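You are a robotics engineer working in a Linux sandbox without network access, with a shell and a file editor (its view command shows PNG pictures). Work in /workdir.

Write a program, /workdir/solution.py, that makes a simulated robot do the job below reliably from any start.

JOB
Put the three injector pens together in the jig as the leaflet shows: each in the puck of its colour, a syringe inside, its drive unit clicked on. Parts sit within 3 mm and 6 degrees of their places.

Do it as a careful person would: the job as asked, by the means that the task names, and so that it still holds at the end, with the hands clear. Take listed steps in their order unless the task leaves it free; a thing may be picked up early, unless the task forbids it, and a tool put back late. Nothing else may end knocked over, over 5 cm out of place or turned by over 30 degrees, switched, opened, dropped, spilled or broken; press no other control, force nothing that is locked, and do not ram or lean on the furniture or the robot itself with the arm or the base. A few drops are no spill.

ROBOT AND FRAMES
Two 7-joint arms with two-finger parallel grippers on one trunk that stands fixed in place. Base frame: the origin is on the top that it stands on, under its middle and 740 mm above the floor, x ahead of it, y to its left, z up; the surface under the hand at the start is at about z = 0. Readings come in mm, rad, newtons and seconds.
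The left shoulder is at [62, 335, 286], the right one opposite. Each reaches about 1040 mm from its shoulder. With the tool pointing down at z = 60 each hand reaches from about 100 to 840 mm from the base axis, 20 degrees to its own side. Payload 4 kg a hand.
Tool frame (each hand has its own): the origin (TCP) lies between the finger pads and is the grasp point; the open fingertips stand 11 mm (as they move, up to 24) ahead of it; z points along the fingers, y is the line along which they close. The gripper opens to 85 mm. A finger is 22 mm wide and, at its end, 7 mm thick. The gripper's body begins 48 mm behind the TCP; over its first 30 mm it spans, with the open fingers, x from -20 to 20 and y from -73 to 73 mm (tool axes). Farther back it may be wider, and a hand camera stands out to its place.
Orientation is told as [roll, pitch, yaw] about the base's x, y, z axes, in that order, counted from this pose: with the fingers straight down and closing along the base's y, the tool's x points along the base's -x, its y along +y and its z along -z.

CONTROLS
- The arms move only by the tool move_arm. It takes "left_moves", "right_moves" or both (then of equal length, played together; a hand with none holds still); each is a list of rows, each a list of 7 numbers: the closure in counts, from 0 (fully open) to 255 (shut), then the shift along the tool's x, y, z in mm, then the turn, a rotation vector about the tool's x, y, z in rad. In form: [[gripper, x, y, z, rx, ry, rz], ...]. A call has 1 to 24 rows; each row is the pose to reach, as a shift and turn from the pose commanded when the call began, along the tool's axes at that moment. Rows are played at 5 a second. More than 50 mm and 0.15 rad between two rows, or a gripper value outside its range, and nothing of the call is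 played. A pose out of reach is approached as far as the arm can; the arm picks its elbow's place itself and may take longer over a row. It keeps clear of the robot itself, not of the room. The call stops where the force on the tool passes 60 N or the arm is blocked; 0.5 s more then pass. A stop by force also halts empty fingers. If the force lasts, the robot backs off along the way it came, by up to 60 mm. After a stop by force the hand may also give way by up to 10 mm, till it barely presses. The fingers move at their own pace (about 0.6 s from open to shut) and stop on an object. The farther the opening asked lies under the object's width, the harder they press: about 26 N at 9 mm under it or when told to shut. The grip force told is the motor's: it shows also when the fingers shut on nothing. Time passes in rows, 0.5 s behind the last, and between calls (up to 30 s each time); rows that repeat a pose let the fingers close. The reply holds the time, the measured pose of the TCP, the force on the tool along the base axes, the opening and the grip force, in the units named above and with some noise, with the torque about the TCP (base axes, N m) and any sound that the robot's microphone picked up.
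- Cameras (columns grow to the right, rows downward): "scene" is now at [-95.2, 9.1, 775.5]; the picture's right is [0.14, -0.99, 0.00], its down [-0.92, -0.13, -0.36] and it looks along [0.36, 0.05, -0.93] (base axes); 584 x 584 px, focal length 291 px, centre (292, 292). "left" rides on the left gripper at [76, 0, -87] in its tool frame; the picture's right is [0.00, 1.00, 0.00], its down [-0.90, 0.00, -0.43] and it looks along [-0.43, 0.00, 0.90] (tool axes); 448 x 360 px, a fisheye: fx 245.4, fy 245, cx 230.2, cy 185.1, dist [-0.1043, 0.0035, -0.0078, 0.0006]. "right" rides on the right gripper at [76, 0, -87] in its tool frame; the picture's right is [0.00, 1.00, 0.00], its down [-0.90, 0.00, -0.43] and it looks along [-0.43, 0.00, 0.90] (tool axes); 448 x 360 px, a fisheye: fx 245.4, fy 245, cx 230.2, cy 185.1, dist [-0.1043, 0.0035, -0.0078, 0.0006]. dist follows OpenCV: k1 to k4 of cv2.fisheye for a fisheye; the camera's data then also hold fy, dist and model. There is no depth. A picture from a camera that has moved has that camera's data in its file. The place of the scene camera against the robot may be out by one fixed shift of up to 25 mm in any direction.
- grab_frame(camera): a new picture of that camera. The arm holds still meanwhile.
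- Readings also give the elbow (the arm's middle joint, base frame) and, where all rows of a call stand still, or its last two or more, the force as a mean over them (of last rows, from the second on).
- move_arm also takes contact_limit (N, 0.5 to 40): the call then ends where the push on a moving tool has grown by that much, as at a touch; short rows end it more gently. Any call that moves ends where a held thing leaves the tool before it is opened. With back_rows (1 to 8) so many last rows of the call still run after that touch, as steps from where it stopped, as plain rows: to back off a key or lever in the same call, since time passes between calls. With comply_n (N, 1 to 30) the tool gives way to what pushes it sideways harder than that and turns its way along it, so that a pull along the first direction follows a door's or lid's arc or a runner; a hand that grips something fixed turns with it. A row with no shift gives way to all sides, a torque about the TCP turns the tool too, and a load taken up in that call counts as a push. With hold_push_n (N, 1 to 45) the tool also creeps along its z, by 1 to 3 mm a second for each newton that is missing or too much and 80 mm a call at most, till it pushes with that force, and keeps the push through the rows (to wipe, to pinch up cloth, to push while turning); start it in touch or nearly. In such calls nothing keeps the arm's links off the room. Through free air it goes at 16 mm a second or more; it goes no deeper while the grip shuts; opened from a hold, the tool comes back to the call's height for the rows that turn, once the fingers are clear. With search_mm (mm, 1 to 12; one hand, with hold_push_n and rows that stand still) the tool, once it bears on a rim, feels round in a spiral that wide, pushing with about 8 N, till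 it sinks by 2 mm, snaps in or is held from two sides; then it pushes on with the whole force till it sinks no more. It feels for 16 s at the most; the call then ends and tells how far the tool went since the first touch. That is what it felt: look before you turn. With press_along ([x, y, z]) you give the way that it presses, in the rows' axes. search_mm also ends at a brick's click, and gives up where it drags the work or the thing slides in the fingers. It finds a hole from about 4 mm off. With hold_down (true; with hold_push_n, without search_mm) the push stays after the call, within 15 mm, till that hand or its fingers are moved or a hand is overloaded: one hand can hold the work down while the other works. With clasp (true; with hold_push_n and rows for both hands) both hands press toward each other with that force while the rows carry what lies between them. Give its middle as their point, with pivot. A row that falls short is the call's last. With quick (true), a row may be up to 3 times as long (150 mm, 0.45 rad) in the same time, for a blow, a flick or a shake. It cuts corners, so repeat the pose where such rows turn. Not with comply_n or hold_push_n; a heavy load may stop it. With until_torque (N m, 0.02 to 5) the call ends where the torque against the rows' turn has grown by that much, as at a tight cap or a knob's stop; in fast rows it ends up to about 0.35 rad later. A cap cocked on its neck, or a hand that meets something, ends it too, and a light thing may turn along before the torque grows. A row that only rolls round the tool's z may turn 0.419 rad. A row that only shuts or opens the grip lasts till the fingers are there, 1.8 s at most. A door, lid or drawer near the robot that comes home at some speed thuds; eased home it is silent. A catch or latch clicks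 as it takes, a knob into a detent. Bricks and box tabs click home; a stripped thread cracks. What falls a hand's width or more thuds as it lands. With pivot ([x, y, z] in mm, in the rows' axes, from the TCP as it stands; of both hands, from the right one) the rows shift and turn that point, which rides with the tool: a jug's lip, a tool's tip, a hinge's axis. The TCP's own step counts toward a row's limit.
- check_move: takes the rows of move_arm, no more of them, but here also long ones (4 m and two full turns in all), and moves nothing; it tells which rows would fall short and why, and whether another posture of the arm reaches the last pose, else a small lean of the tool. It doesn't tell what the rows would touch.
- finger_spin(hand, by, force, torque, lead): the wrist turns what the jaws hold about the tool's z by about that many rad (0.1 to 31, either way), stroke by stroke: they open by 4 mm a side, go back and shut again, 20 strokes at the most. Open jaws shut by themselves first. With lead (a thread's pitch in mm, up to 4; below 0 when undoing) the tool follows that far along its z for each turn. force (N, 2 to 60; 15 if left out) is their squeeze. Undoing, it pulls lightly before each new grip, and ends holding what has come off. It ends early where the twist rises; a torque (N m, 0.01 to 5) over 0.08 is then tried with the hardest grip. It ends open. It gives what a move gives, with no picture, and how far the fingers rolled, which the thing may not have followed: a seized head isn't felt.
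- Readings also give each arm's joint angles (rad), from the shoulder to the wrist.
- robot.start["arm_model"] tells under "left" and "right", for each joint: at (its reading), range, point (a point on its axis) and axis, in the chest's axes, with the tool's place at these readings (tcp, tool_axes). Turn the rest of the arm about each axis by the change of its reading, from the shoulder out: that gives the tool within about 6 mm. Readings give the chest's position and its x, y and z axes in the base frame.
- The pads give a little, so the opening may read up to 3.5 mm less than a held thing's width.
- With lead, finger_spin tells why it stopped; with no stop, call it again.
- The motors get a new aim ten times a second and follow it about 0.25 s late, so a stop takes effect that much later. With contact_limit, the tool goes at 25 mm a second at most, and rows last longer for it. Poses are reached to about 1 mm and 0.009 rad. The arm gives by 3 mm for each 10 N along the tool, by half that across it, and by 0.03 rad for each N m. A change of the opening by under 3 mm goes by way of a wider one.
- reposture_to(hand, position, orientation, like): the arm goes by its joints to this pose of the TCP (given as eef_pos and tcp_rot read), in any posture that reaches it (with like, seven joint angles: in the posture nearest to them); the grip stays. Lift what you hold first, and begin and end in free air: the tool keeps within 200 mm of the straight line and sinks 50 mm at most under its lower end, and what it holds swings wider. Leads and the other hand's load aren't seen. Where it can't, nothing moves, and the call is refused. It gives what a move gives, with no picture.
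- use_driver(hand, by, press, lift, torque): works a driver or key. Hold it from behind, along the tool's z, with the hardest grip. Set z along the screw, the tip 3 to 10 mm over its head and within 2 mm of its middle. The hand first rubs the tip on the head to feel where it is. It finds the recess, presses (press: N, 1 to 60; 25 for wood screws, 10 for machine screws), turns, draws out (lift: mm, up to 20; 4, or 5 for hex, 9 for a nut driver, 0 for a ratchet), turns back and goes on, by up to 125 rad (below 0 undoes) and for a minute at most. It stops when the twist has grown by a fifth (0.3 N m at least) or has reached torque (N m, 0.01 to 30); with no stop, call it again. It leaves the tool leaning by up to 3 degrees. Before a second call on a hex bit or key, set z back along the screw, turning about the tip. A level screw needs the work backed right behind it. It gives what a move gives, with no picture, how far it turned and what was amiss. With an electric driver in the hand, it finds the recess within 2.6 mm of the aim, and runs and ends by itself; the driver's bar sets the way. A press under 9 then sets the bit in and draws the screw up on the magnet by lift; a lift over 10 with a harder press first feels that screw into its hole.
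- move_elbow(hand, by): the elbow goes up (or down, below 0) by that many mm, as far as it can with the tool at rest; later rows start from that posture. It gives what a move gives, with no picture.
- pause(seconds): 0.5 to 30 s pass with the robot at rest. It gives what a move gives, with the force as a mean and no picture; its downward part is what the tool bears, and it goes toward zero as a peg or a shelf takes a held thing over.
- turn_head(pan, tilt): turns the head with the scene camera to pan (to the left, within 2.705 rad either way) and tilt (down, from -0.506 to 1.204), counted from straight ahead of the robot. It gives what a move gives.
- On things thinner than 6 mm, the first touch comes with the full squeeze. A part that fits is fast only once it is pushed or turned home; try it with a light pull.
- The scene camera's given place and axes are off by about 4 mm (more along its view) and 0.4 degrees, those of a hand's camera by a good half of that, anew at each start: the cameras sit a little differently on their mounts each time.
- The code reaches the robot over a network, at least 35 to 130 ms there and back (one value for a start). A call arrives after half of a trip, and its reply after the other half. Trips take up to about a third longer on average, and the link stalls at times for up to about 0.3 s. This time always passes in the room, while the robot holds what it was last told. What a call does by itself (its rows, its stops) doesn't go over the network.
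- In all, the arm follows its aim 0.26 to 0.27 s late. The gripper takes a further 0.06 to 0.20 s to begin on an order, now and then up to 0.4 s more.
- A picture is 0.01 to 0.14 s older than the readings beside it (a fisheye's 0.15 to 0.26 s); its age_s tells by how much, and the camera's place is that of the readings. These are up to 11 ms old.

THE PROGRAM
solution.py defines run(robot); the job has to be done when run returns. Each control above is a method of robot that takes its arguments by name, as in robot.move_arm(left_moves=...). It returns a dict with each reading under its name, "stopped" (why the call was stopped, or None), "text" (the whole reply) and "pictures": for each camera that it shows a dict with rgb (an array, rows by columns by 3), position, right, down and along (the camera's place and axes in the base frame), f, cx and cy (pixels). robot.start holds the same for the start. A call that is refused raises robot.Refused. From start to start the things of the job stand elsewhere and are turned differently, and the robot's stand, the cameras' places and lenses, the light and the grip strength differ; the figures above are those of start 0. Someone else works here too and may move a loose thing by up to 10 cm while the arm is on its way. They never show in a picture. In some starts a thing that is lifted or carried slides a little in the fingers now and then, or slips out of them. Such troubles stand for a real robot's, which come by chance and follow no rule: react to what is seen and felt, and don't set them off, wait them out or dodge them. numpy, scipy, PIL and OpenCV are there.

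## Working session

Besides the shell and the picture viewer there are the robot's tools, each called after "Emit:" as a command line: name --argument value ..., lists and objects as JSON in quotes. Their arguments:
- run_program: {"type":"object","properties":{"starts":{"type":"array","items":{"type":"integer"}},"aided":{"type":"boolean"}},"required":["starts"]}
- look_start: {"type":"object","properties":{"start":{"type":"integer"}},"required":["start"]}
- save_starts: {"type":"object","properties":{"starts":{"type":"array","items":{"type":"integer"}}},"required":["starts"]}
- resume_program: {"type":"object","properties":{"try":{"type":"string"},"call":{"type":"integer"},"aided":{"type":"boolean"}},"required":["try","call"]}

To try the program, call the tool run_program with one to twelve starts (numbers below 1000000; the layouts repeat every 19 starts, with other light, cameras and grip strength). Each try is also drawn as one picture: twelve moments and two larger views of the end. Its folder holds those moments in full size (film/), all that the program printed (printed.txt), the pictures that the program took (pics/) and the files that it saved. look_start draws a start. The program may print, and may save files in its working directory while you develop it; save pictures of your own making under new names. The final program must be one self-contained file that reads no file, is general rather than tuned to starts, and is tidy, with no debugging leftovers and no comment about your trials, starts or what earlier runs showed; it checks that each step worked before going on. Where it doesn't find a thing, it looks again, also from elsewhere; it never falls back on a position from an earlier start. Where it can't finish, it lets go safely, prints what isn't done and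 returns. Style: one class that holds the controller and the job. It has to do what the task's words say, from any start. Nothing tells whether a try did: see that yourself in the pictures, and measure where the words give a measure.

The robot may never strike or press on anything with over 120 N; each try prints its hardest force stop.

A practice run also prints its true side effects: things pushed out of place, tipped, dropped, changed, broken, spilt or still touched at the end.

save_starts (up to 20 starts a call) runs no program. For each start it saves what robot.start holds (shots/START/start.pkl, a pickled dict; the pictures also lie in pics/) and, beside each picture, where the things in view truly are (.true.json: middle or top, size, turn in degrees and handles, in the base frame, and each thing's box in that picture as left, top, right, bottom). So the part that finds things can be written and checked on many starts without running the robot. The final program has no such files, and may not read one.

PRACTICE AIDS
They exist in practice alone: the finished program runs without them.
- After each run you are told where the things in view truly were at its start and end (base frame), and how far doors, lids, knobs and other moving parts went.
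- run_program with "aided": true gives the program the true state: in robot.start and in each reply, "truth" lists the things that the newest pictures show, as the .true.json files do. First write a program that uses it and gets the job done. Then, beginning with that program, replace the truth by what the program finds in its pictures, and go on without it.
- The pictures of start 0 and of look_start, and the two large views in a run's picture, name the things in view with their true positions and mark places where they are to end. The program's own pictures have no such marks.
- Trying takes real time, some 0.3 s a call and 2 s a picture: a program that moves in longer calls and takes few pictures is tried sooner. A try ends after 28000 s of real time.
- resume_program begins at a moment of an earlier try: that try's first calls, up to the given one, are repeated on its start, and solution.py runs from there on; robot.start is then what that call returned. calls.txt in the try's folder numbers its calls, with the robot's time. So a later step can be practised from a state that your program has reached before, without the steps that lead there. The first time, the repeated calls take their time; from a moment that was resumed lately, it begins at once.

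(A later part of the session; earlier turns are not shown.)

View /tmp/m0.png

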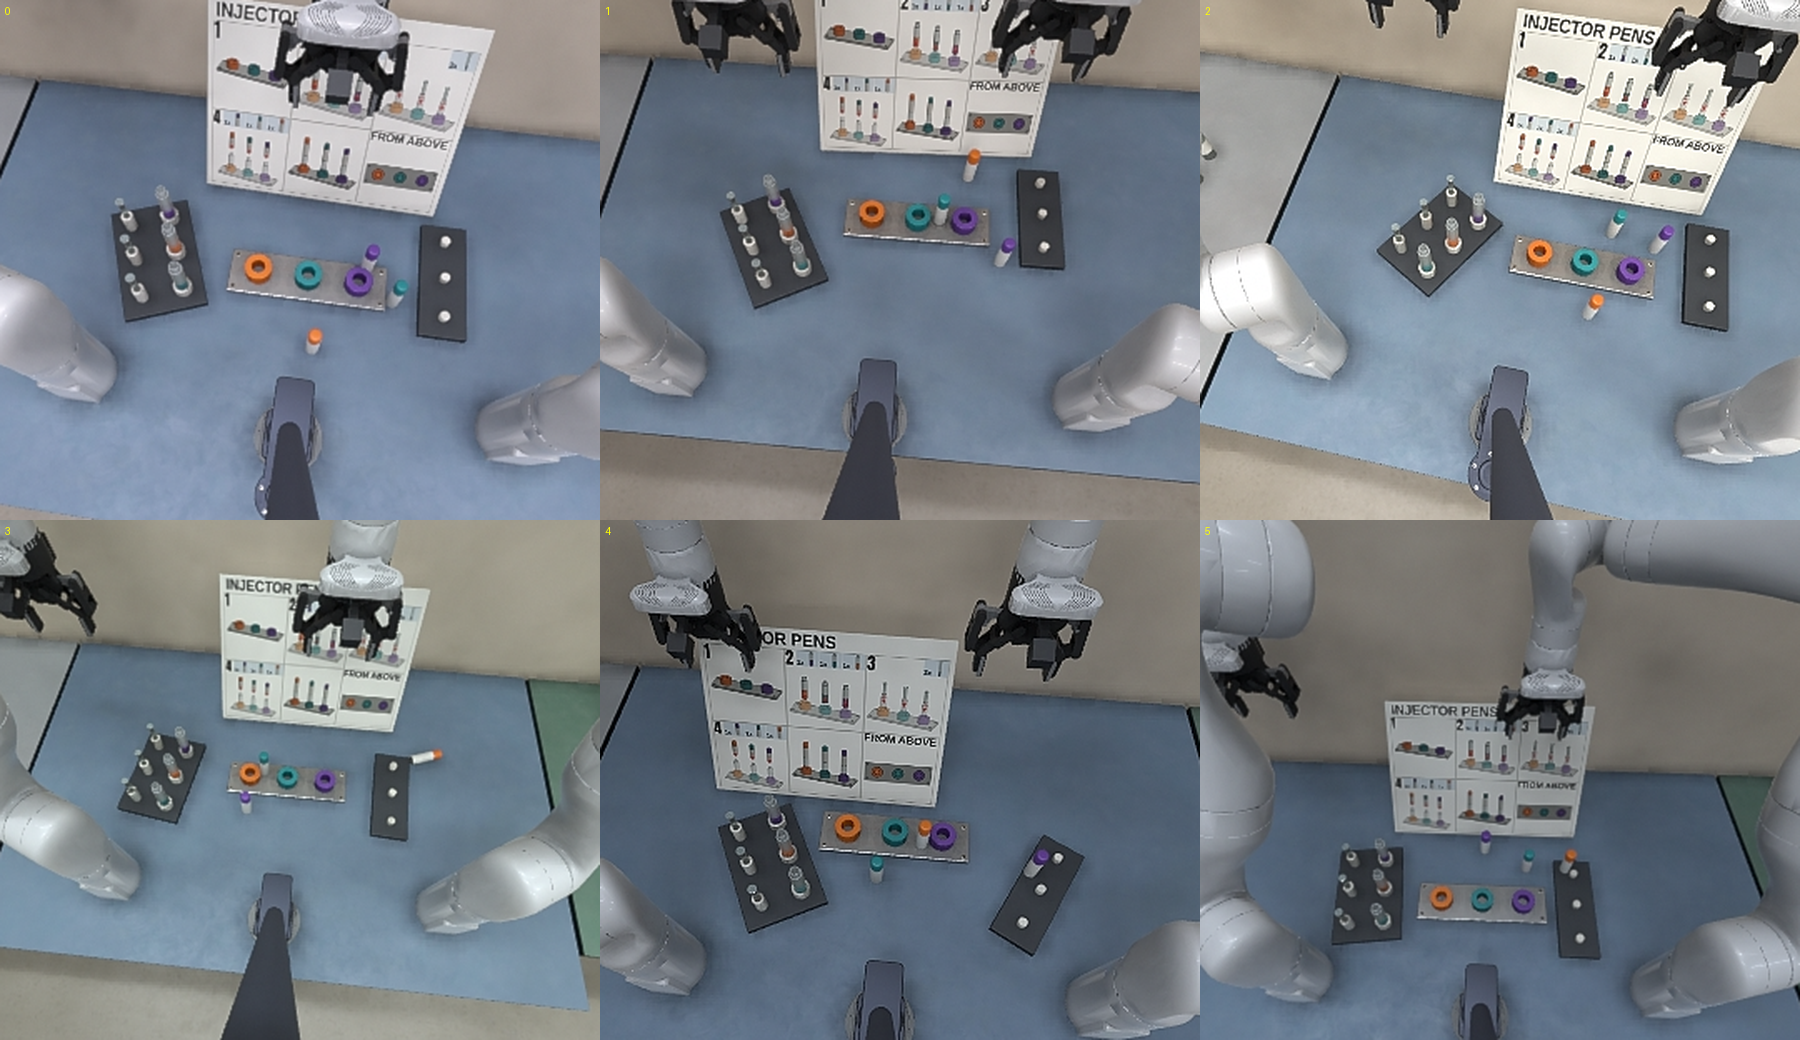

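View /tmp/m1.png

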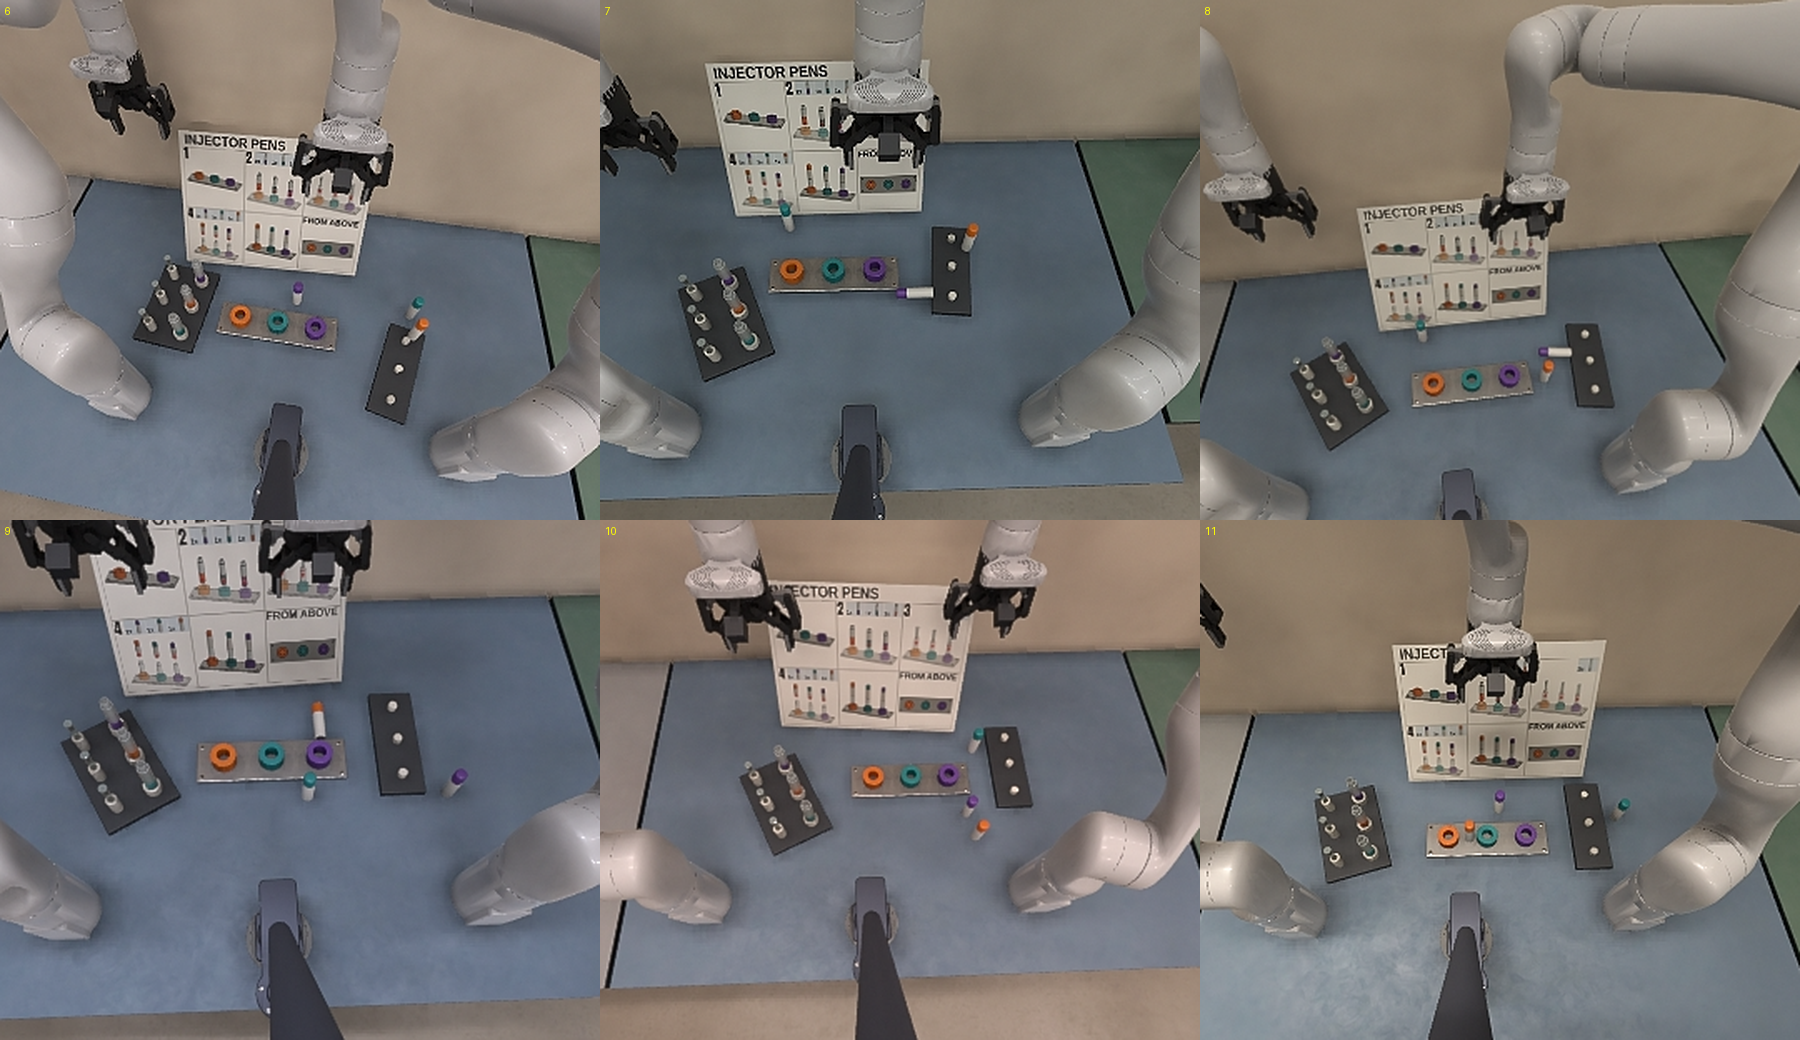

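View /tmp/m2.png

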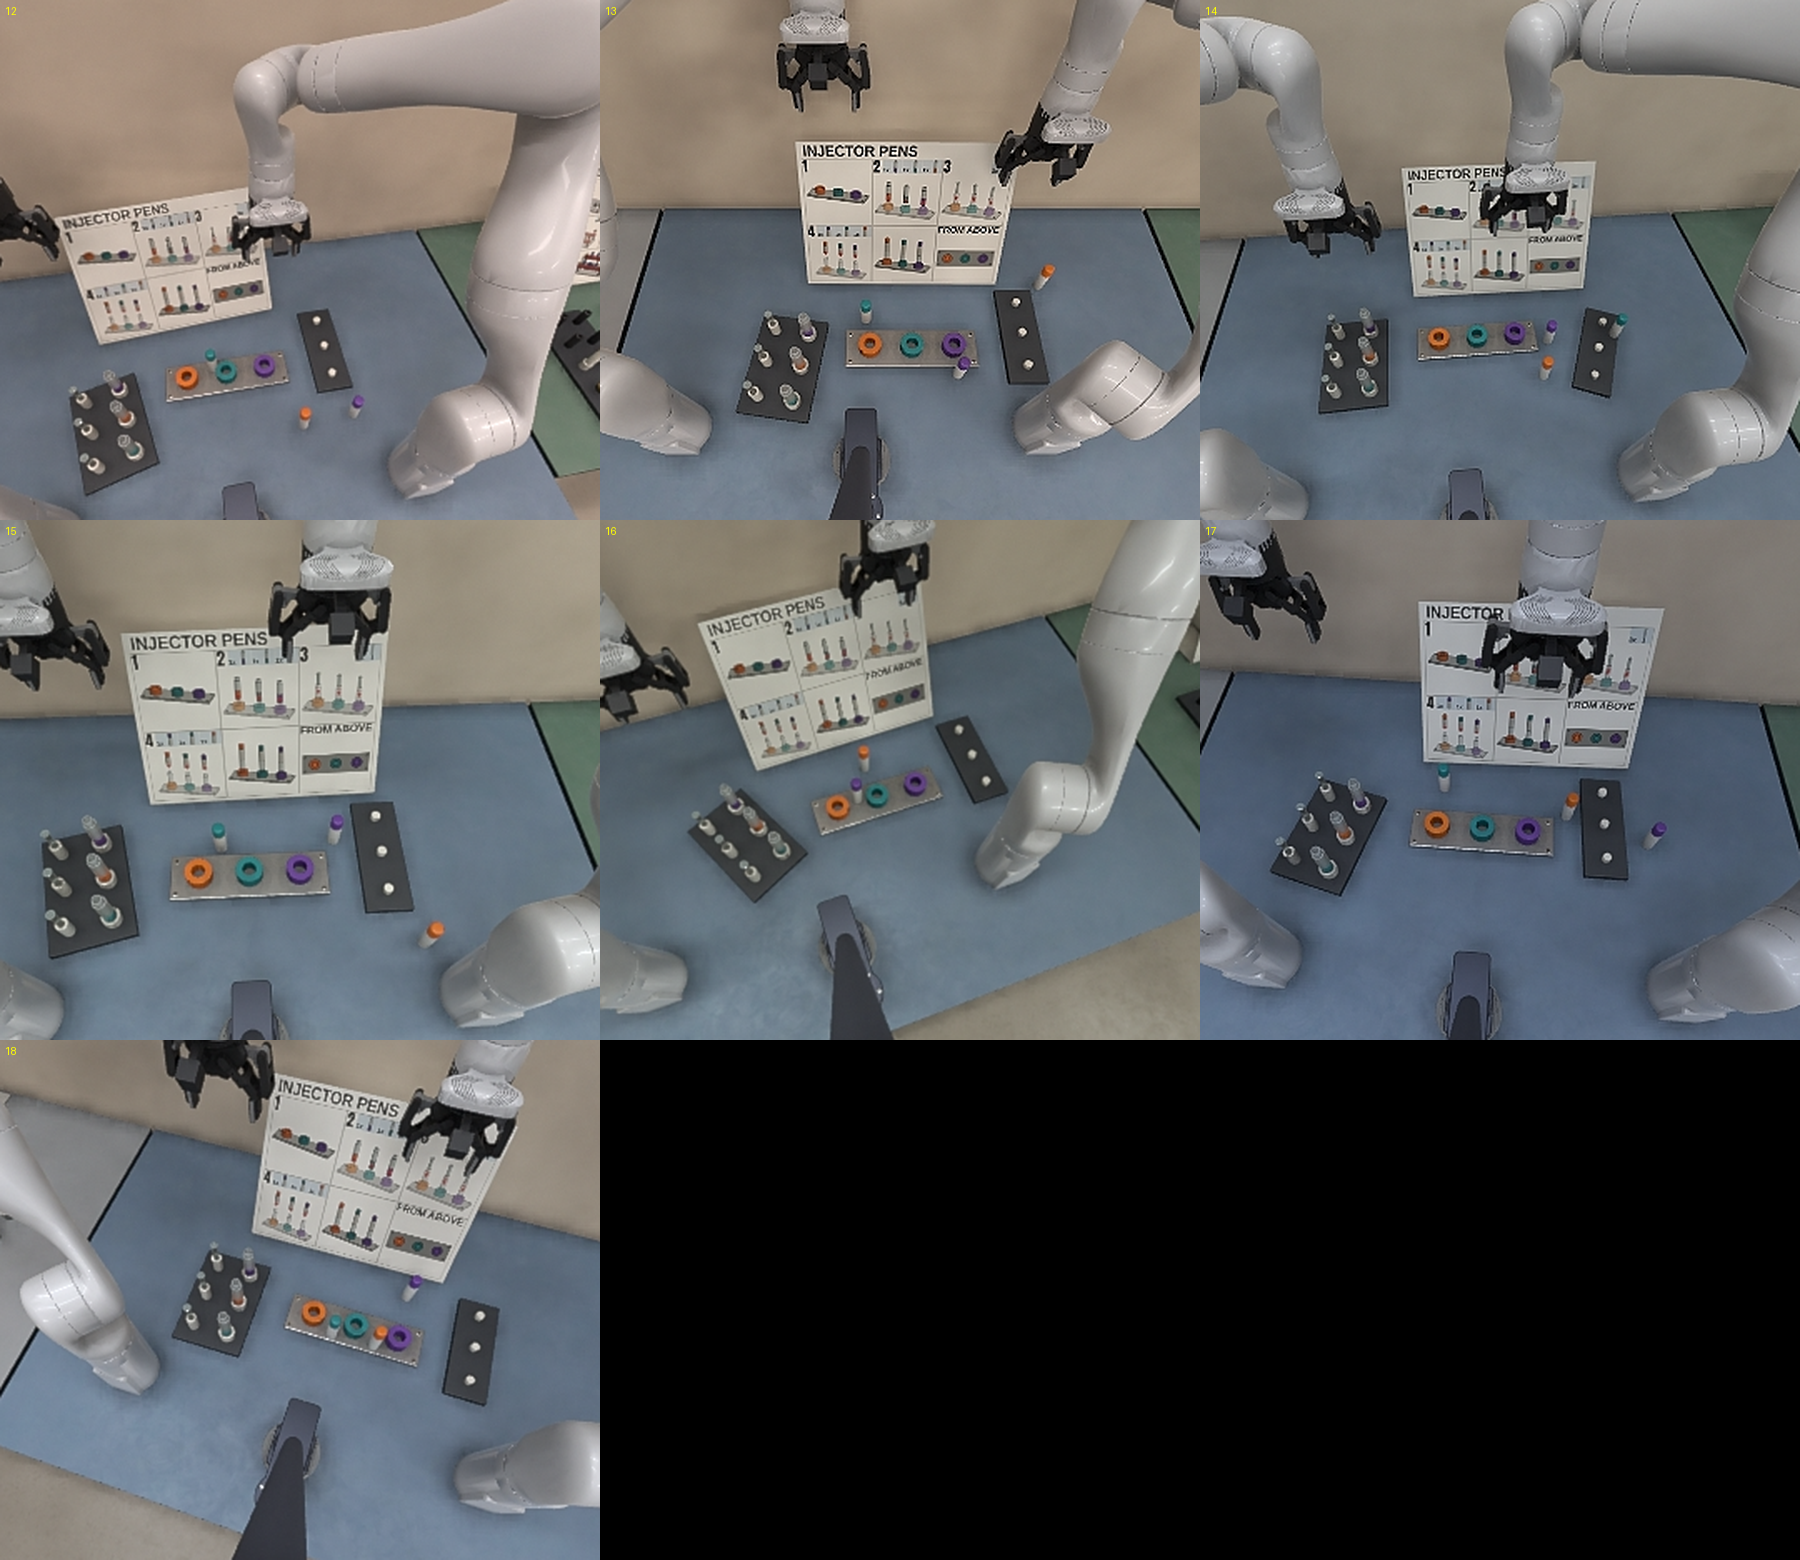

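```bash
cd /workdir; tail -n +131 /tmp/all.txt | grep -v -E "syringe|teal pen|purple pen" | sed 's/\[21.0, 21.0, 74.0\]//; s/\.0//g' | cut -c1-130
```

```text
--- 10 [427.3, 170.2, 302.1] [0, 0, 002] [498.9, -216.2, 254.1] [0, -002, 0] [-033, 1.201] [-94.6  -2.2 775.5] [0, 0, 286]
    orange pen shell [289, 153, 57] [21, 21, 90] 115 0 [12, 102] 
    orange drive unit [181, -233, 37]  40 0 [0, 74] 
    teal drive unit [401, -254, 37]  172 0 [0, 74] 
    purple drive unit [236, -219, 37]  -168 0 [0, 74] 
    leaflet [560, -14, 133] [420, 193, 265] -94 0 [0, 265] 
    drive unit board [350, -330, 12] [80, 210, 24] -90 0 [0, 24] 
    shell board [274, 185, 24] [140, 210, 48] -65 0 [0, 48] 
--- 11 [444.2, 442.4, 350.1] [0, 0, 0] [373, -49.8, 289.7] [0, 0, 0] [-024, 1.134] [-88.1  -1.8 780.1] [0.1, 0.1, 285.8]
    orange pen shell [255, 221, 57] [21, 21, 90] 105 0 [12, 102] 
    orange drive unit [222, -11, 47]  100 0 [10, 84] 
    teal drive unit [270, -348, 37]  10 0 [0, 74] 
    purple drive unit [297, -80, 37]  162 0 [0, 74] 
    leaflet [473, -78, 133] [420, 193, 265] -89 0 [0, 265] 
    drive unit board [250, -280, 12] [80, 210, 24] -90 0 [0, 24] 
    shell board [245, 255, 24] [140, 210, 48] -75 0 [0, 48] 
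--- 12 [449.6, 305.4, 311.7] [0, -002, 002] [444.1, -119.8, 250.7] [0, -002, 0] [-0.173, 0.953] [-73.6 -15.1 794.5] [0.1, 0.3, 285
    orange pen shell [250, 211, 57] [21, 21, 90] 105 0 [12, 102] 
    orange drive unit [185, -144, 37]  77 0 [0, 74] 
    teal drive unit [340, 27, 47]  71 0 [10, 84] 
    purple drive unit [190, -253, 37]  84 0 [0, 74] 
    drive unit board [350, -230, 12] [80, 210, 24] -90 0 [0, 24] 
    leaflet [562, 85, 133] [420, 193, 265] -86 0 [0, 265] 
    shell board [242, 245, 24] [140, 210, 48] -75 0 [0, 48] 
--- 13 [540.3, 57.7, 332.4] [0, 0, 0] [451, -303.6, 248.2] [0, -002, 0] [002, 191] [-8.410e+01  200e-01  7.832e+02] [-0.1, 0, 285.
    orange pen shell [177, 122, 57] [21, 21, 90] 82 0 [12, 102] 
    orange drive unit [372, -392, 37]  21 0 [0, 74] 
    teal drive unit [289, -7, 37]  -155 0 [0, 74] 
    purple drive unit [167, -192, 37]  54 0 [0, 74] 
    leaflet [470, -87, 133] [420, 193, 265] -90 0 [0, 265] 
    drive unit board [250, -330, 12] [80, 210, 24] -90 0 [0, 24] 
--- 14 [420.1, 186.8, 276.1] [0, -002, 0] [440.9, -130.4, 282.6] [0, 0, 0] [-084, 0.958] [-73.1  -7.3 794. ] [-0, -0.1, 285.8]
    orange pen shell [336, 185, 57] [21, 21, 90] 92 0 [12, 102] 
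    orange drive unit [273, -185, 37]  106 0 [0, 74] 
    teal drive unit [355, -362, 49]  4 0 [12, 86] 
    purple drive unit [358, -211, 37]  5 0 [0, 74] 
    leaflet [595, -120, 133] [420, 193, 265] -91 0 [0, 265] 
    shell board [335, 220, 24] [140, 210, 48] -88 0 [0, 48] 
    drive unit board [322, -317, 12] [80, 210, 24] -112 0 [0, 24] 
--- 15 [479.9, 254.5, 260.2] [0, 0, 0] [445.6, -113.2, 331.1] [0, 0, 0] [-051, 156] [-81.2  -4.  785.9] [-0, -0, 285.8]
    orange pen shell [268, 239, 57] [21, 21, 90] 103 0 [12, 102] 
    orange drive unit [144, -278, 37]  156 0 [0, 74] 
    teal drive unit [329, 49, 37]  -28 0 [0, 74] 
    purple drive unit [336, -151, 37]  36 0 [0, 74] 
    leaflet [522, -28, 133] [420, 193, 265] -89 0 [0, 265] 
    shell board [260, 273, 24] [140, 210, 48] -77 0 [0, 48] 
    drive unit board [300, -230, 12] [80, 210, 24] -90 0 [0, 24] 
--- 16 [423.7, 178.9, 254.5] [0, 0, 0] [489.8, -235.8, 283.8] [0, -002, 0] [-0.33, 1.161] [-94.5 -22.5 778.1] [-0.1, 0, 285.8]
    orange pen shell [280, 99, 57] [21, 21, 90] 117 0 [12, 102] 
    orange drive unit [355, -150, 37]  71 0 [0, 74] 
    teal drive unit [168, -447, 37]  53 0 [0, 74] 
    purple drive unit [283, -110, 47]  108 0 [10, 84] 
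    leaflet [524, -133, 133] [420, 193, 265] -89 0 [0, 265] 
    shell board [264, 130, 24] [140, 210, 48] -63 0 [0, 48] 
    drive unit board [300, -380, 12] [80, 210, 24] -90 0 [0, 24] 
--- 17 [485.8, 320.8, 302.1] [0, -002, 0] [371.6, -59.2, 341.2] [0, 0, 0] [07, 189] [-84.1   5.2 783.4] [0, 0, 285.6]
    orange pen shell [284, 251, 57] [21, 21, 90] 76 0 [12, 102] 
    orange drive unit [371, -161, 37]  16 0 [0, 74] 
    teal drive unit [417, 81, 37]  131 0 [0, 74] 
    purple drive unit [322, -313, 37]  -41 0 [0, 74] 
    leaflet [578, -76, 133] [420, 193, 265] -88 0 [0, 265] 
    shell board [293, 284, 24] [140, 210, 48] -104 0 [0, 48] 
    drive unit board [350, -230, 12] [80, 210, 24] -90 0 [0, 24] 
--- 18 [394.1, 237.4, 337.8] [0, -002, 002] [451.8, -85.1, 282] [0, 0, 0] [0.319, 1.201] [-97.9  20.5 775.5] [0, -0.1, 285.8]
    orange pen shell [248, 185, 57] [21, 21, 90] 91 0 [12, 102] 
    orange drive unit [246, -93, 47]  30 0 [10, 84] 
    teal drive unit [242, -9, 47]  -73 0 [10, 84] 
    purple drive unit [378, -136, 37]  142 0 [0, 74] 
    leaflet [525, 10, 133] [420, 193, 265] -89 0 [0, 265] 
    shell board [247, 220, 24] [140, 210, 48] -89 0 [0, 48] 
    drive unit board [300, -280, 12] [80, 210, 24] -90 0 [0, 24] 
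```

Emit:
look_start --start 7

```text
time_s: 0.0
left_eef_pos: [425.1, 339.2, 269.1]
left_tcp_rot: [0.0, -0.002, 0.0]
left_force: [0.0, 0.6, 0.7]
left_ft_torque: [0.0, 0.01, -0.01]
left_finger_gap: 85.2
left_finger_force: 0.1
left_joint angles: [-0.96, 0.503, -1.368, 1.761, 0.511, 1.306, 2.615]
left_elbow: [163.1, 495.3, 655.9]
right_eef_pos: [373.4, -44.7, 326.1]
right_tcp_rot: [0.0, 0.0, 0.0]
right_force: [-0.6, 0.6, -0.4]
right_ft_torque: [0.0, 0.0, -0.02]
right_finger_gap: 85.0
right_finger_force: 0.0
right_joint angles: [0.597, 0.284, -0.19, 1.466, 0.054, 1.396, 2.354]
right_elbow: [157.8, -269.1, 690.7]
chest position: [-0.0, -0.1, 285.7]
chest axes: [[1.0, 0.0, 0.0], [0.0, 1.0, 0.0], [0.0, 0.0, 1.0]]
head pan, tilt: [-0.026, 1.119]
pictures: runs/002_start7/pics/000_scene.png, runs/002_start7/pics/000_right.png, runs/002_start7/pics/000_left.png
```

```bash
cd /workdir; ls -R runs | head -30; python3 -c "
from PIL import Image
im=Image.open('shots/7/pics/000_right.png').resize((1344,1080),Image.LANCZOS).rotate(180).crop((0,400,1344,1080)); im.save('/tmp/b.png')
"
```

```text
runs:
002_start7

runs/002_start7:
pics

runs/002_start7/pics:
000_left.json
000_left.png
000_right.json
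000_right.png
000_scene.json
000_scene.png
```

View /tmp/b.png

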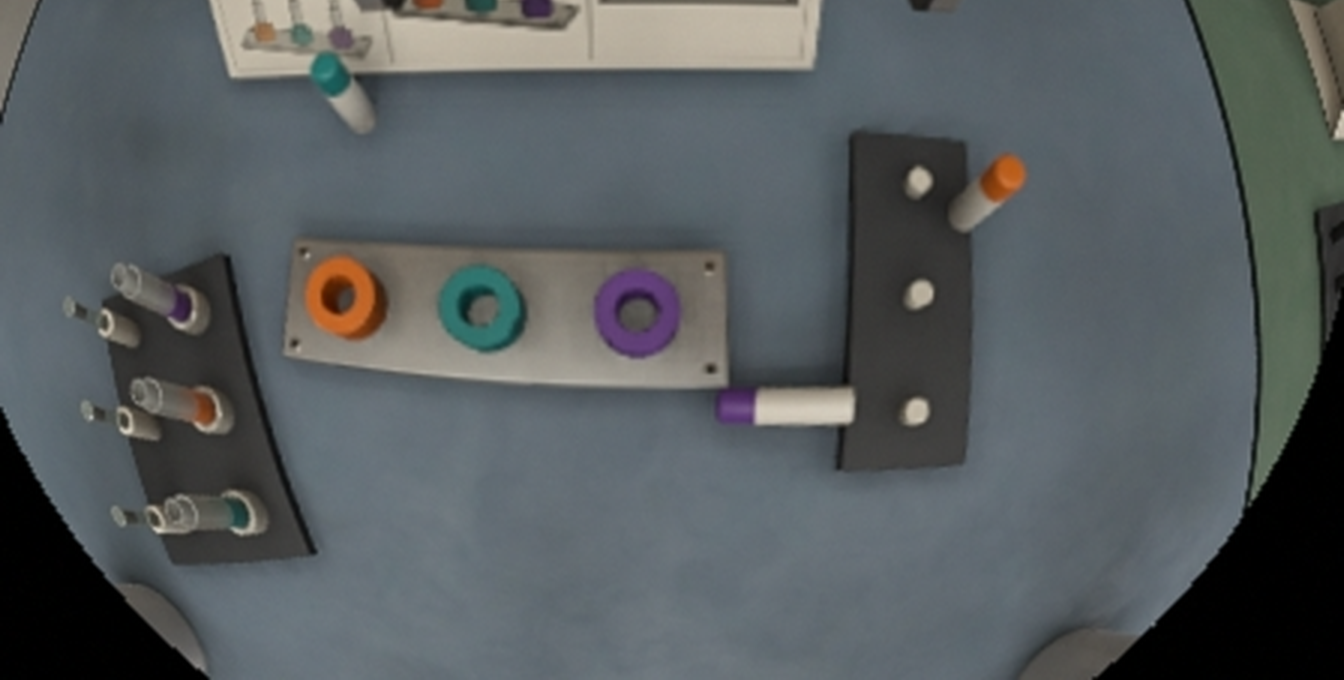

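```bash
mkdir -p /workdir/dev; cd /workdir; cat > dev/base.py <<'EOF'
import numpy as np, time, pickle
from scipy.spatial.transform import Rotation as Rot
DOWN = np.diag([-1.0, 1.0, -1.0])
def rpy(r, p, y): return Rot.from_euler('xyz', [r, p, y]).as_matrix() @ DOWN
class B:
    def __init__(s, robot):
        s.r = robot; s.last = robot.start; s.grip = {'left': 0, 'right': 0}; s.n = 0; s.shots = []
    def pose(s, h):
        return np.array(s.last[h + '_eef_pos'], float), rpy(*s.last[h + '_tcp_rot'])
    def go(s, h, p, R=None, grip=None, step=40, rstep=0.14, hold=0, **kw):
        p = np.array(p, float)
        if grip is not None: s.grip[h] = grip
        while True:
            p0, R0 = s.pose(h)
            if R is None: R = R0
            d = R0.T @ (p - p0); w = Rot.from_matrix(R0.T @ R).as_rotvec()
            n = int(max(1, np.ceil(np.linalg.norm(d) / step), np.ceil(np.linalg.norm(w) / rstep)))
            rows = [[s.grip[h], *(d * (i + 1) / n), *(w * (i + 1) / n)] for i in range(min(n, 24 - hold))]
            rows += [rows[-1]] * hold
            s.last = s.r.move_arm(**{h + '_moves': [[float(v) for v in r] for r in rows]}, **kw)
            if s.last['stopped']: print('STOP', s.last['stopped']); return s.last
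            if n <= 24 - hold: return s.last
    def show(s, h, tag=''):
        L = s.last
        print(tag, 't', L['time_s'], 'p', L[h + '_eef_pos'], 'r', L[h + '_tcp_rot'], 'F', L[h + '_force'], 'T', L[h+'_ft_torque'], 'gap', L[h + '_finger_gap'], L[h + '_finger_force'], 'stop', L['stopped'], {k: v for k, v in L.items() if 'sound' in k or 'hear' in k})
    def shot(s, h, tag=''):
        s.last = s.r.grab_frame(camera=h)
        d = dict(s.last); d['tag'] = tag; d['hand'] = h
        s.shots.append(d)
        pickle.dump(s.shots, open('shots.pkl', 'wb'))
        return s.last['pictures'][h]
    def truth(s, name):
        return [t for t in s.last['truth'] if name in t['name']]
EOF
cat > dev/e1.py <<'EOF'
def run(robot):
    b = B(robot)
    print(robot.start.keys()); print(robot.start['truth'])
    t=time.time()
    b.go('right', [330, 0, 250], rpy(0, -0.6, 0))
    print(time.time()-t, b.last.keys(), list(b.last['pictures'])); print(b.last['text'])
    b.shot('right', 'leaflet'); print(b.last['text'])
    b.go('right', [330, -80, 200], rpy(0, -0.6, 0)); b.shot('right', 'leaflet2')
    b.go('right', [330, 80, 200], rpy(0, -0.6, 0)); b.shot('right', 'leaflet3')
    b.go('right', [275, 0, 150], rpy(0, 0, 0)); b.show('right'); b.shot('right', 'jig')
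    b.go('right', [275, 0, 60], rpy(0, 0, 0)); b.show('right'); b.shot('right', 'jig')
    b.go('right', [275, 0, 150], rpy(0, 0, 0))
    b.go('right', [251, -147, 150], rpy(0, 0, 0))
    b.go('right', [251, -147, 100], rpy(0, 0, 0)); b.show('right'); b.shot('right', 'drive')
    b.go('right', [300, -300, 250], rpy(0, 0, 0))
    b.go('left', [300, 260, 250], rpy(0, 0, 0)); b.shot('left', 'board')
    Y = np.radians(21)
    b.go('left', [221, 206, 130], rpy(0, 0, Y)); b.show('left'); b.shot('left', 'shell')
    b.go('left', [221, 206, 85], rpy(0, 0, Y)); b.show('left'); b.shot('left', 'shell')
    b.go('left', [221, 206, 130], rpy(0, 0, Y))
    b.go('left', [196, 271, 130], rpy(0, 0, Y)); b.show('left'); b.shot('left', 'syr')
    b.go('left', [196, 271, 80], rpy(0, 0, Y), grip=100); b.show('left'); b.shot('left', 'syr')
    b.go('left', [196, 271, 150], rpy(0, 0, Y), grip=0)
    b.go('left', [260, 280, 150], rpy(0, 0.3, Y)); b.shot('left', 'top')
    print(b.last['truth'])
EOF
cat dev/base.py dev/e1.py > solution.py
```

```text
(no output)
```

Emit:
run_program --starts '[0]' --aided true

```text
start 0: the program crashed; ended at 2 s after 2 calls; force stops 0; side effects: none; picture: runs/003_start0/film.png
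truly, at the start (base frame, mm): orange pen shell middle [286.0, 232.0, 57.0], turned 111.0 degrees; filled pen syringe middle [326.0, 322.0, 52.0], turned 111.0 degrees; teal pen shell middle [221.0, 206.0, 57.0], turned 111.0 degrees; filled pen syringe middle [261.0, 297.0, 52.0], turned 111.0 degrees; purple pen shell middle [352.0, 257.0, 57.0], turned 111.0 degrees; filled pen syringe middle [196.0, 271.0, 52.0], turned 111.0 degrees; orange drive unit middle [151.0, -21.0, 37.0], turned 106.0 degrees; teal drive unit middle [251.0, -147.0, 37.0], turned 139.0 degrees; purple drive unit middle [302.0, -98.0, 47.0], turned 151.0 degrees; leaflet middle [530.0, -5.0, 133.0], turned -92.0 degrees; drive unit board middle [300.0, -230.0, 12.0], turned -90.0 degrees; shell board middle [274.0, 264.0, 24.0], turned -69.0 degrees
truly, at the end (base frame, mm): orange pen shell middle [286.0, 232.0, 57.0], turned 111.0 degrees; filled pen syringe middle [326.0, 322.0, 52.0], turned 111.0 degrees; teal pen shell middle [221.0, 206.0, 57.0], turned 111.0 degrees; filled pen syringe middle [261.0, 297.0, 52.0], turned 111.0 degrees; purple pen shell middle [352.0, 257.0, 57.0], turned 111.0 degrees; filled pen syringe middle [196.0, 271.0, 52.0], turned 111.0 degrees; orange drive unit middle [151.0, -21.0, 37.0], turned 106.0 degrees; teal drive unit middle [251.0, -147.0, 37.0], turned 139.0 degrees; purple drive unit middle [302.0, -98.0, 47.0], turned 151.0 degrees; leaflet middle [530.0, -5.0, 133.0], turned -92.0 degrees; drive unit board middle [300.0, -230.0, 12.0], turned -90.0 degrees; shell board middle [274.0, 264.0, 24.0], turned -69.0 degrees
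 'purple drive unit', 'centre': [302.0, -98.0, 47.0], 'size': [21.0, 21.0, 74.0], 'yaw': 151.0, 'tilt': 0, 'foot_top_z': [10.0, 84.0]}, {'name': 'leaflet', 'centre': [530.0, -5.0, 133.0], 'size': [420.0, 193.0, 265.0], 'yaw': -92.0, 'tilt': 0, 'foot_top_z': [0.0, 265.0]}, {'name': 'drive unit board', 'centre': [300.0, -230.0, 12.0], 'size': [80.0, 210.0, 24.0], 'yaw': -90.0, 'tilt': 0, 'foot_top_z': [0.0, 24.0]}, {'name': 'shell board', 'centre': [274.0, 264.0, 24.0], 'size': [140.0, 210.0, 48.0], 'yaw': -69.0, 'tilt': 0, 'foot_top_z': [0.0, 48.0]}]
1.106189489364624 dict_keys(['stopped', 'text', 'time_s', 'left_eef_pos', 'left_tcp_rot', 'left_force', 'left_ft_torque', 'left_finger_gap', 'left_finger_force', 'left_joint angles', 'left_elbow', 'right_eef_pos', 'right_tcp_rot', 'right_force', 'right_ft_torque', 'right_finger_gap', 'right_finger_force', 'right_joint angles', 'right_elbow', "right joints allow a turn about the tool's z of", 'chest position', 'chest axes', 'head pan, tilt', 'truth', 'pictures']) []
time_s: 1.9
left_eef_pos: [512.1, 433.5, 320.1]
left_tcp_rot: [0.0, 0.0, 0.0]
left_force: [-0.8, 0.7, 0.3]
left_ft_torque: [0.01, 0.0, -0.03]
left_finger_gap: 85.3
left_finger_force: 0.1
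left_joint angles: [0.295, 0.442, 0.831, 1.372, -0.323, 1.468, -2.621]
left_elbow: [237.7, 284.3, 663.6]
right_eef_pos: [330.2, -0.3, 250.8]
right_tcp_rot: [0.005, -0.595, -0.005]
right_force: [0.2, 0.0, -0.1]
right_ft_torque: [0.0, 0.0, 0.01]
right_finger_gap: 85.0
right_finger_force: 0.1
right_joint angles: [1.463, 0.22, 0.216, 2.002, 0.71, 0.859, 1.424]
right_elbow: [75.0, -239.4, 696.4]
right joints allow a turn about the tool's z of: [5.76, -1.745]
chest position: [0.2, -0.0, 285.8]
chest axes: [[1.0, 0.0, 0.0], [0.0, 1.0, 0.0], [0.0, 0.0, 1.0]]
head pan, tilt: [0.14, 1.201]
taken
Traceback (most recent call last):
  File "solution.py", line 41, in run
    b.go('right', [330, -80, 200], rpy(0, -0.6, 0)); b.shot('right', 'leaflet2')
    ~~~~^^^^^^^^^^^^^^^^^^^^^^^^^^^^^^^^^^^^^^^^^^^
  File "solution.py", line 14, in go
    p0, R0 = s.pose(h)
             ~~~~~~^^^
  File "solution.py", line 9, in pose
    return np.array(s.last[h + '_eef_pos'], float), rpy(*s.last[h + '_tcp_rot'])
                    ~~~~~~^^^^^^^^^^^^^^^^
KeyError: 'right_eef_pos'
```

```bash
cd /workdir; python3 - <<'EOF'
s=open('dev/base.py').read()
s=s.replace("""        s.last = s.r.grab_frame(camera=h)
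        d = dict(s.last); d['tag']""","""        g = s.r.grab_frame(camera=h)
        d = {**s.last, **g}; d['tag']""").replace("return s.last['pictures'][h]","return g['pictures'][h]")
open('dev/base.py','w').write(s)
s=open('dev/e1.py').read()
s=s.replace("    print(robot.start.keys()); print(robot.start['truth'])\n","").replace("; print(b.last['text'])","").replace("    print(b.last['truth'])\n","")
open('dev/e1.py','w').write(s)
EOF
cat dev/base.py dev/e1.py > solution.py
```

```text
(no output)
```

Emit:
run_program --starts '[0]' --aided true

```text
start 0: the program ran to its end; ended at 25 s after 29 calls; force stops 0; side effects: none; picture: runs/004_start0/film.png
truly, at the start (base frame, mm): orange pen shell middle [286.0, 232.0, 57.0], turned 111.0 degrees; filled pen syringe middle [326.0, 322.0, 52.0], turned 111.0 degrees; teal pen shell middle [221.0, 206.0, 57.0], turned 111.0 degrees; filled pen syringe middle [261.0, 297.0, 52.0], turned 111.0 degrees; purple pen shell middle [352.0, 257.0, 57.0], turned 111.0 degrees; filled pen syringe middle [196.0, 271.0, 52.0], turned 111.0 degrees; orange drive unit middle [151.0, -21.0, 37.0], turned 106.0 degrees; teal drive unit middle [251.0, -147.0, 37.0], turned 139.0 degrees; purple drive unit middle [302.0, -98.0, 47.0], turned 151.0 degrees; leaflet middle [530.0, -5.0, 133.0], turned -92.0 degrees; drive unit board middle [300.0, -230.0, 12.0], turned -90.0 degrees; shell board middle [274.0, 264.0, 24.0], turned -69.0 degrees
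truly, at the end (base frame, mm): orange pen shell middle [286.0, 232.0, 57.0], turned 111.0 degrees; filled pen syringe middle [326.0, 322.0, 52.0], turned 111.0 degrees; teal pen shell middle [221.0, 206.0, 57.0], turned 111.0 degrees; filled pen syringe middle [261.0, 297.0, 52.0], turned 111.0 degrees; purple pen shell middle [352.0, 257.0, 57.0], turned 111.0 degrees; filled pen syringe middle [196.0, 271.0, 52.0], turned 111.0 degrees; orange drive unit middle [151.0, -21.0, 37.0], turned 106.0 degrees; teal drive unit middle [251.0, -147.0, 37.0], turned 139.0 degrees; purple drive unit middle [302.0, -98.0, 47.0], turned 151.0 degrees; shell board middle [274.0, 264.0, 24.0], turned -69.0 degrees; drive unit board middle [300.0, -230.0, 12.0], turned -90.0 degrees; leaflet middle [530.0, -5.0, 133.0], turned -92.0 degrees
0.7061147689819336 dict_keys(['stopped', 'text', 'time_s', 'left_eef_pos', 'left_tcp_rot', 'left_force', 'left_ft_torque', 'left_finger_gap', 'left_finger_force', 'left_joint angles', 'left_elbow', 'right_eef_pos', 'right_tcp_rot', 'right_force', 'right_ft_torque', 'right_finger_gap', 'right_finger_force', 'right_joint angles', 'right_elbow', "right joints allow a turn about the tool's z of", 'chest position', 'chest axes', 'head pan, tilt', 'truth', 'pictures']) []
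 t 6.3 p [274.1, 0.7, 149.3] r [0.0, -0.005, 0.002] F [0.1, 0.5, 0.5] T [-0.01, 0.0, 0.01] gap 85.0 0.2 stop None {}
 t 7.5 p [272.9, -1.0, 59.1] r [0.002, 0.003, -0.009] F [-0.6, -0.3, -0.4] T [0.01, 0.04, 0.01] gap 85.0 0.2 stop None {}
 t 11.1 p [250.0, -147.3, 101.8] r [-0.005, 0.0, 0.001] F [-0.6, -0.1, -0.3] T [0.05, -0.02, -0.06] gap 85.0 0.0 stop None {}
 t 17.5 p [221.3, 204.6, 129.8] r [0.007, 0.005, 0.37] F [1.2, 0.0, 0.2] T [-0.03, -0.06, -0.01] gap 85.3 0.0 stop None {}
 t 18.6 p [221.5, 204.6, 122.8] r [-0.002, 0.007, 0.37] F [0.4, 1.0, 0.1] T [-0.01, -0.03, 0.0] gap 85.3 0.0 stop None {}
 t 20.6 p [220.1, 212.0, 129.9] r [0.0, -0.002, 0.368] F [0.1, 0.1, 0.2] T [-0.01, 0.0, 0.05] gap 85.3 0.0 stop None {}
 t 22.0 p [220.1, 212.0, 130.0] r [0.0, -0.002, 0.367] F [0.0, -0.7, 0.4] T [0.01, 0.01, -0.01] gap 52.6 0.1 stop None {}
```

```bash
cd /workdir; ls runs/004_start0 runs/004_start0/pics | head -50 | tr '\n' ' '; tail -12 runs/004_start0/calls.txt | cut -c1-250; python3 - <<'EOF'
import pickle,glob
from PIL import Image
f=glob.glob('runs/004_start0/**/shots.pkl',recursive=True)[0]
S=pickle.load(open(f,'rb'))
for s in S[-5:]:
    print(s['tag'],s['left_eef_pos'],s['left_joint angles'],s['left_elbow'],[k for k in s if k not in S[0]], s['stopped'])
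W=Image.new('RGB',(896*2,720*2))
for i,k in enumerate([1,2,4,5]):
    s=S[k]; W.paste(Image.fromarray(s['pictures'][s['hand']]['rgb']).rotate(180).resize((896,720),Image.LANCZOS),(i%2*896,i//2*720))
W.save('/tmp/a.png')
W=Image.new('RGB',(896*2,720))
for i,k in enumerate([7,11]):
    s=S[k]; W.paste(Image.fromarray(s['pictures'][s['hand']]['rgb']).rotate(180).resize((896,720),Image.LANCZOS),(i%2*896,i//2*720))
W.save('/tmp/b.png')
EOF
```

```text
runs/004_start0: calls.txt film film.png pics printed.txt shots.pkl solution.py  runs/004_start0/pics: 000_left.json 000_left.png 000_right.json 000_right.png 000_scene.json 000_scene.png 002_right.json 002_right.png 004_right.json 004_right.png 006_right.json 006_right.png 009_right.json 009_right.png 011_right.json 011_right.png 015_right.json 015_right.png 019_left.json 019_left.png 021_left.json 021_left.png 024_left.json 024_left.png 027_left.json 027_left.png 029_left.json 029_left.png 033_left.json 033_left.png 18 17.5 s move_arm
19 17.5 s grab_frame
20 18.6 s move_arm
21 18.7 s grab_frame
22 19.5 s move_arm
23 20.6 s move_arm
24 20.6 s grab_frame
25 22.0 s move_arm
26 22.0 s grab_frame
27 23.4 s move_arm
28 24.5 s move_arm
29 24.6 s grab_frame
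shell [221.3, 204.6, 129.8] [1.808, 0.819, 1.939, 2.513, -0.829, 1.164, -2.824] [-2.4, 27.5, 569.3] ["left joints allow a turn about the tool's z of"] None
shell [221.5, 204.6, 122.8] [1.684, 1.051, 2.072, 2.531, -0.881, 1.41, -2.59] [33.7, -36.9, 490.4] ['left hand out of reach, approached as far as the arm can', "left joints allow a turn about the tool's z of"] None
syr [220.1, 212.0, 129.9] [1.588, 1.201, 2.236, 2.531, -0.824, 1.602, -2.424] [65.7, -63.0, 432.9] ['left hand out of reach, approached as far as the arm can', "left joints allow a turn about the tool's z of"] None
syr [220.1, 212.0, 130.0] [1.588, 1.199, 2.236, 2.531, -0.824, 1.602, -2.424] [65.7, -63.0, 432.9] ['left hand out of reach, approached as far as the arm can', "left joints allow a turn about the tool's z of"] None
top [257.0, 282.1, 149.6] [1.051, 1.044, 1.887, 2.297, -0.737, 1.625, -2.224] [256.0, 17.8, 492.9] ["left joints allow a turn about the tool's z of"] None
```

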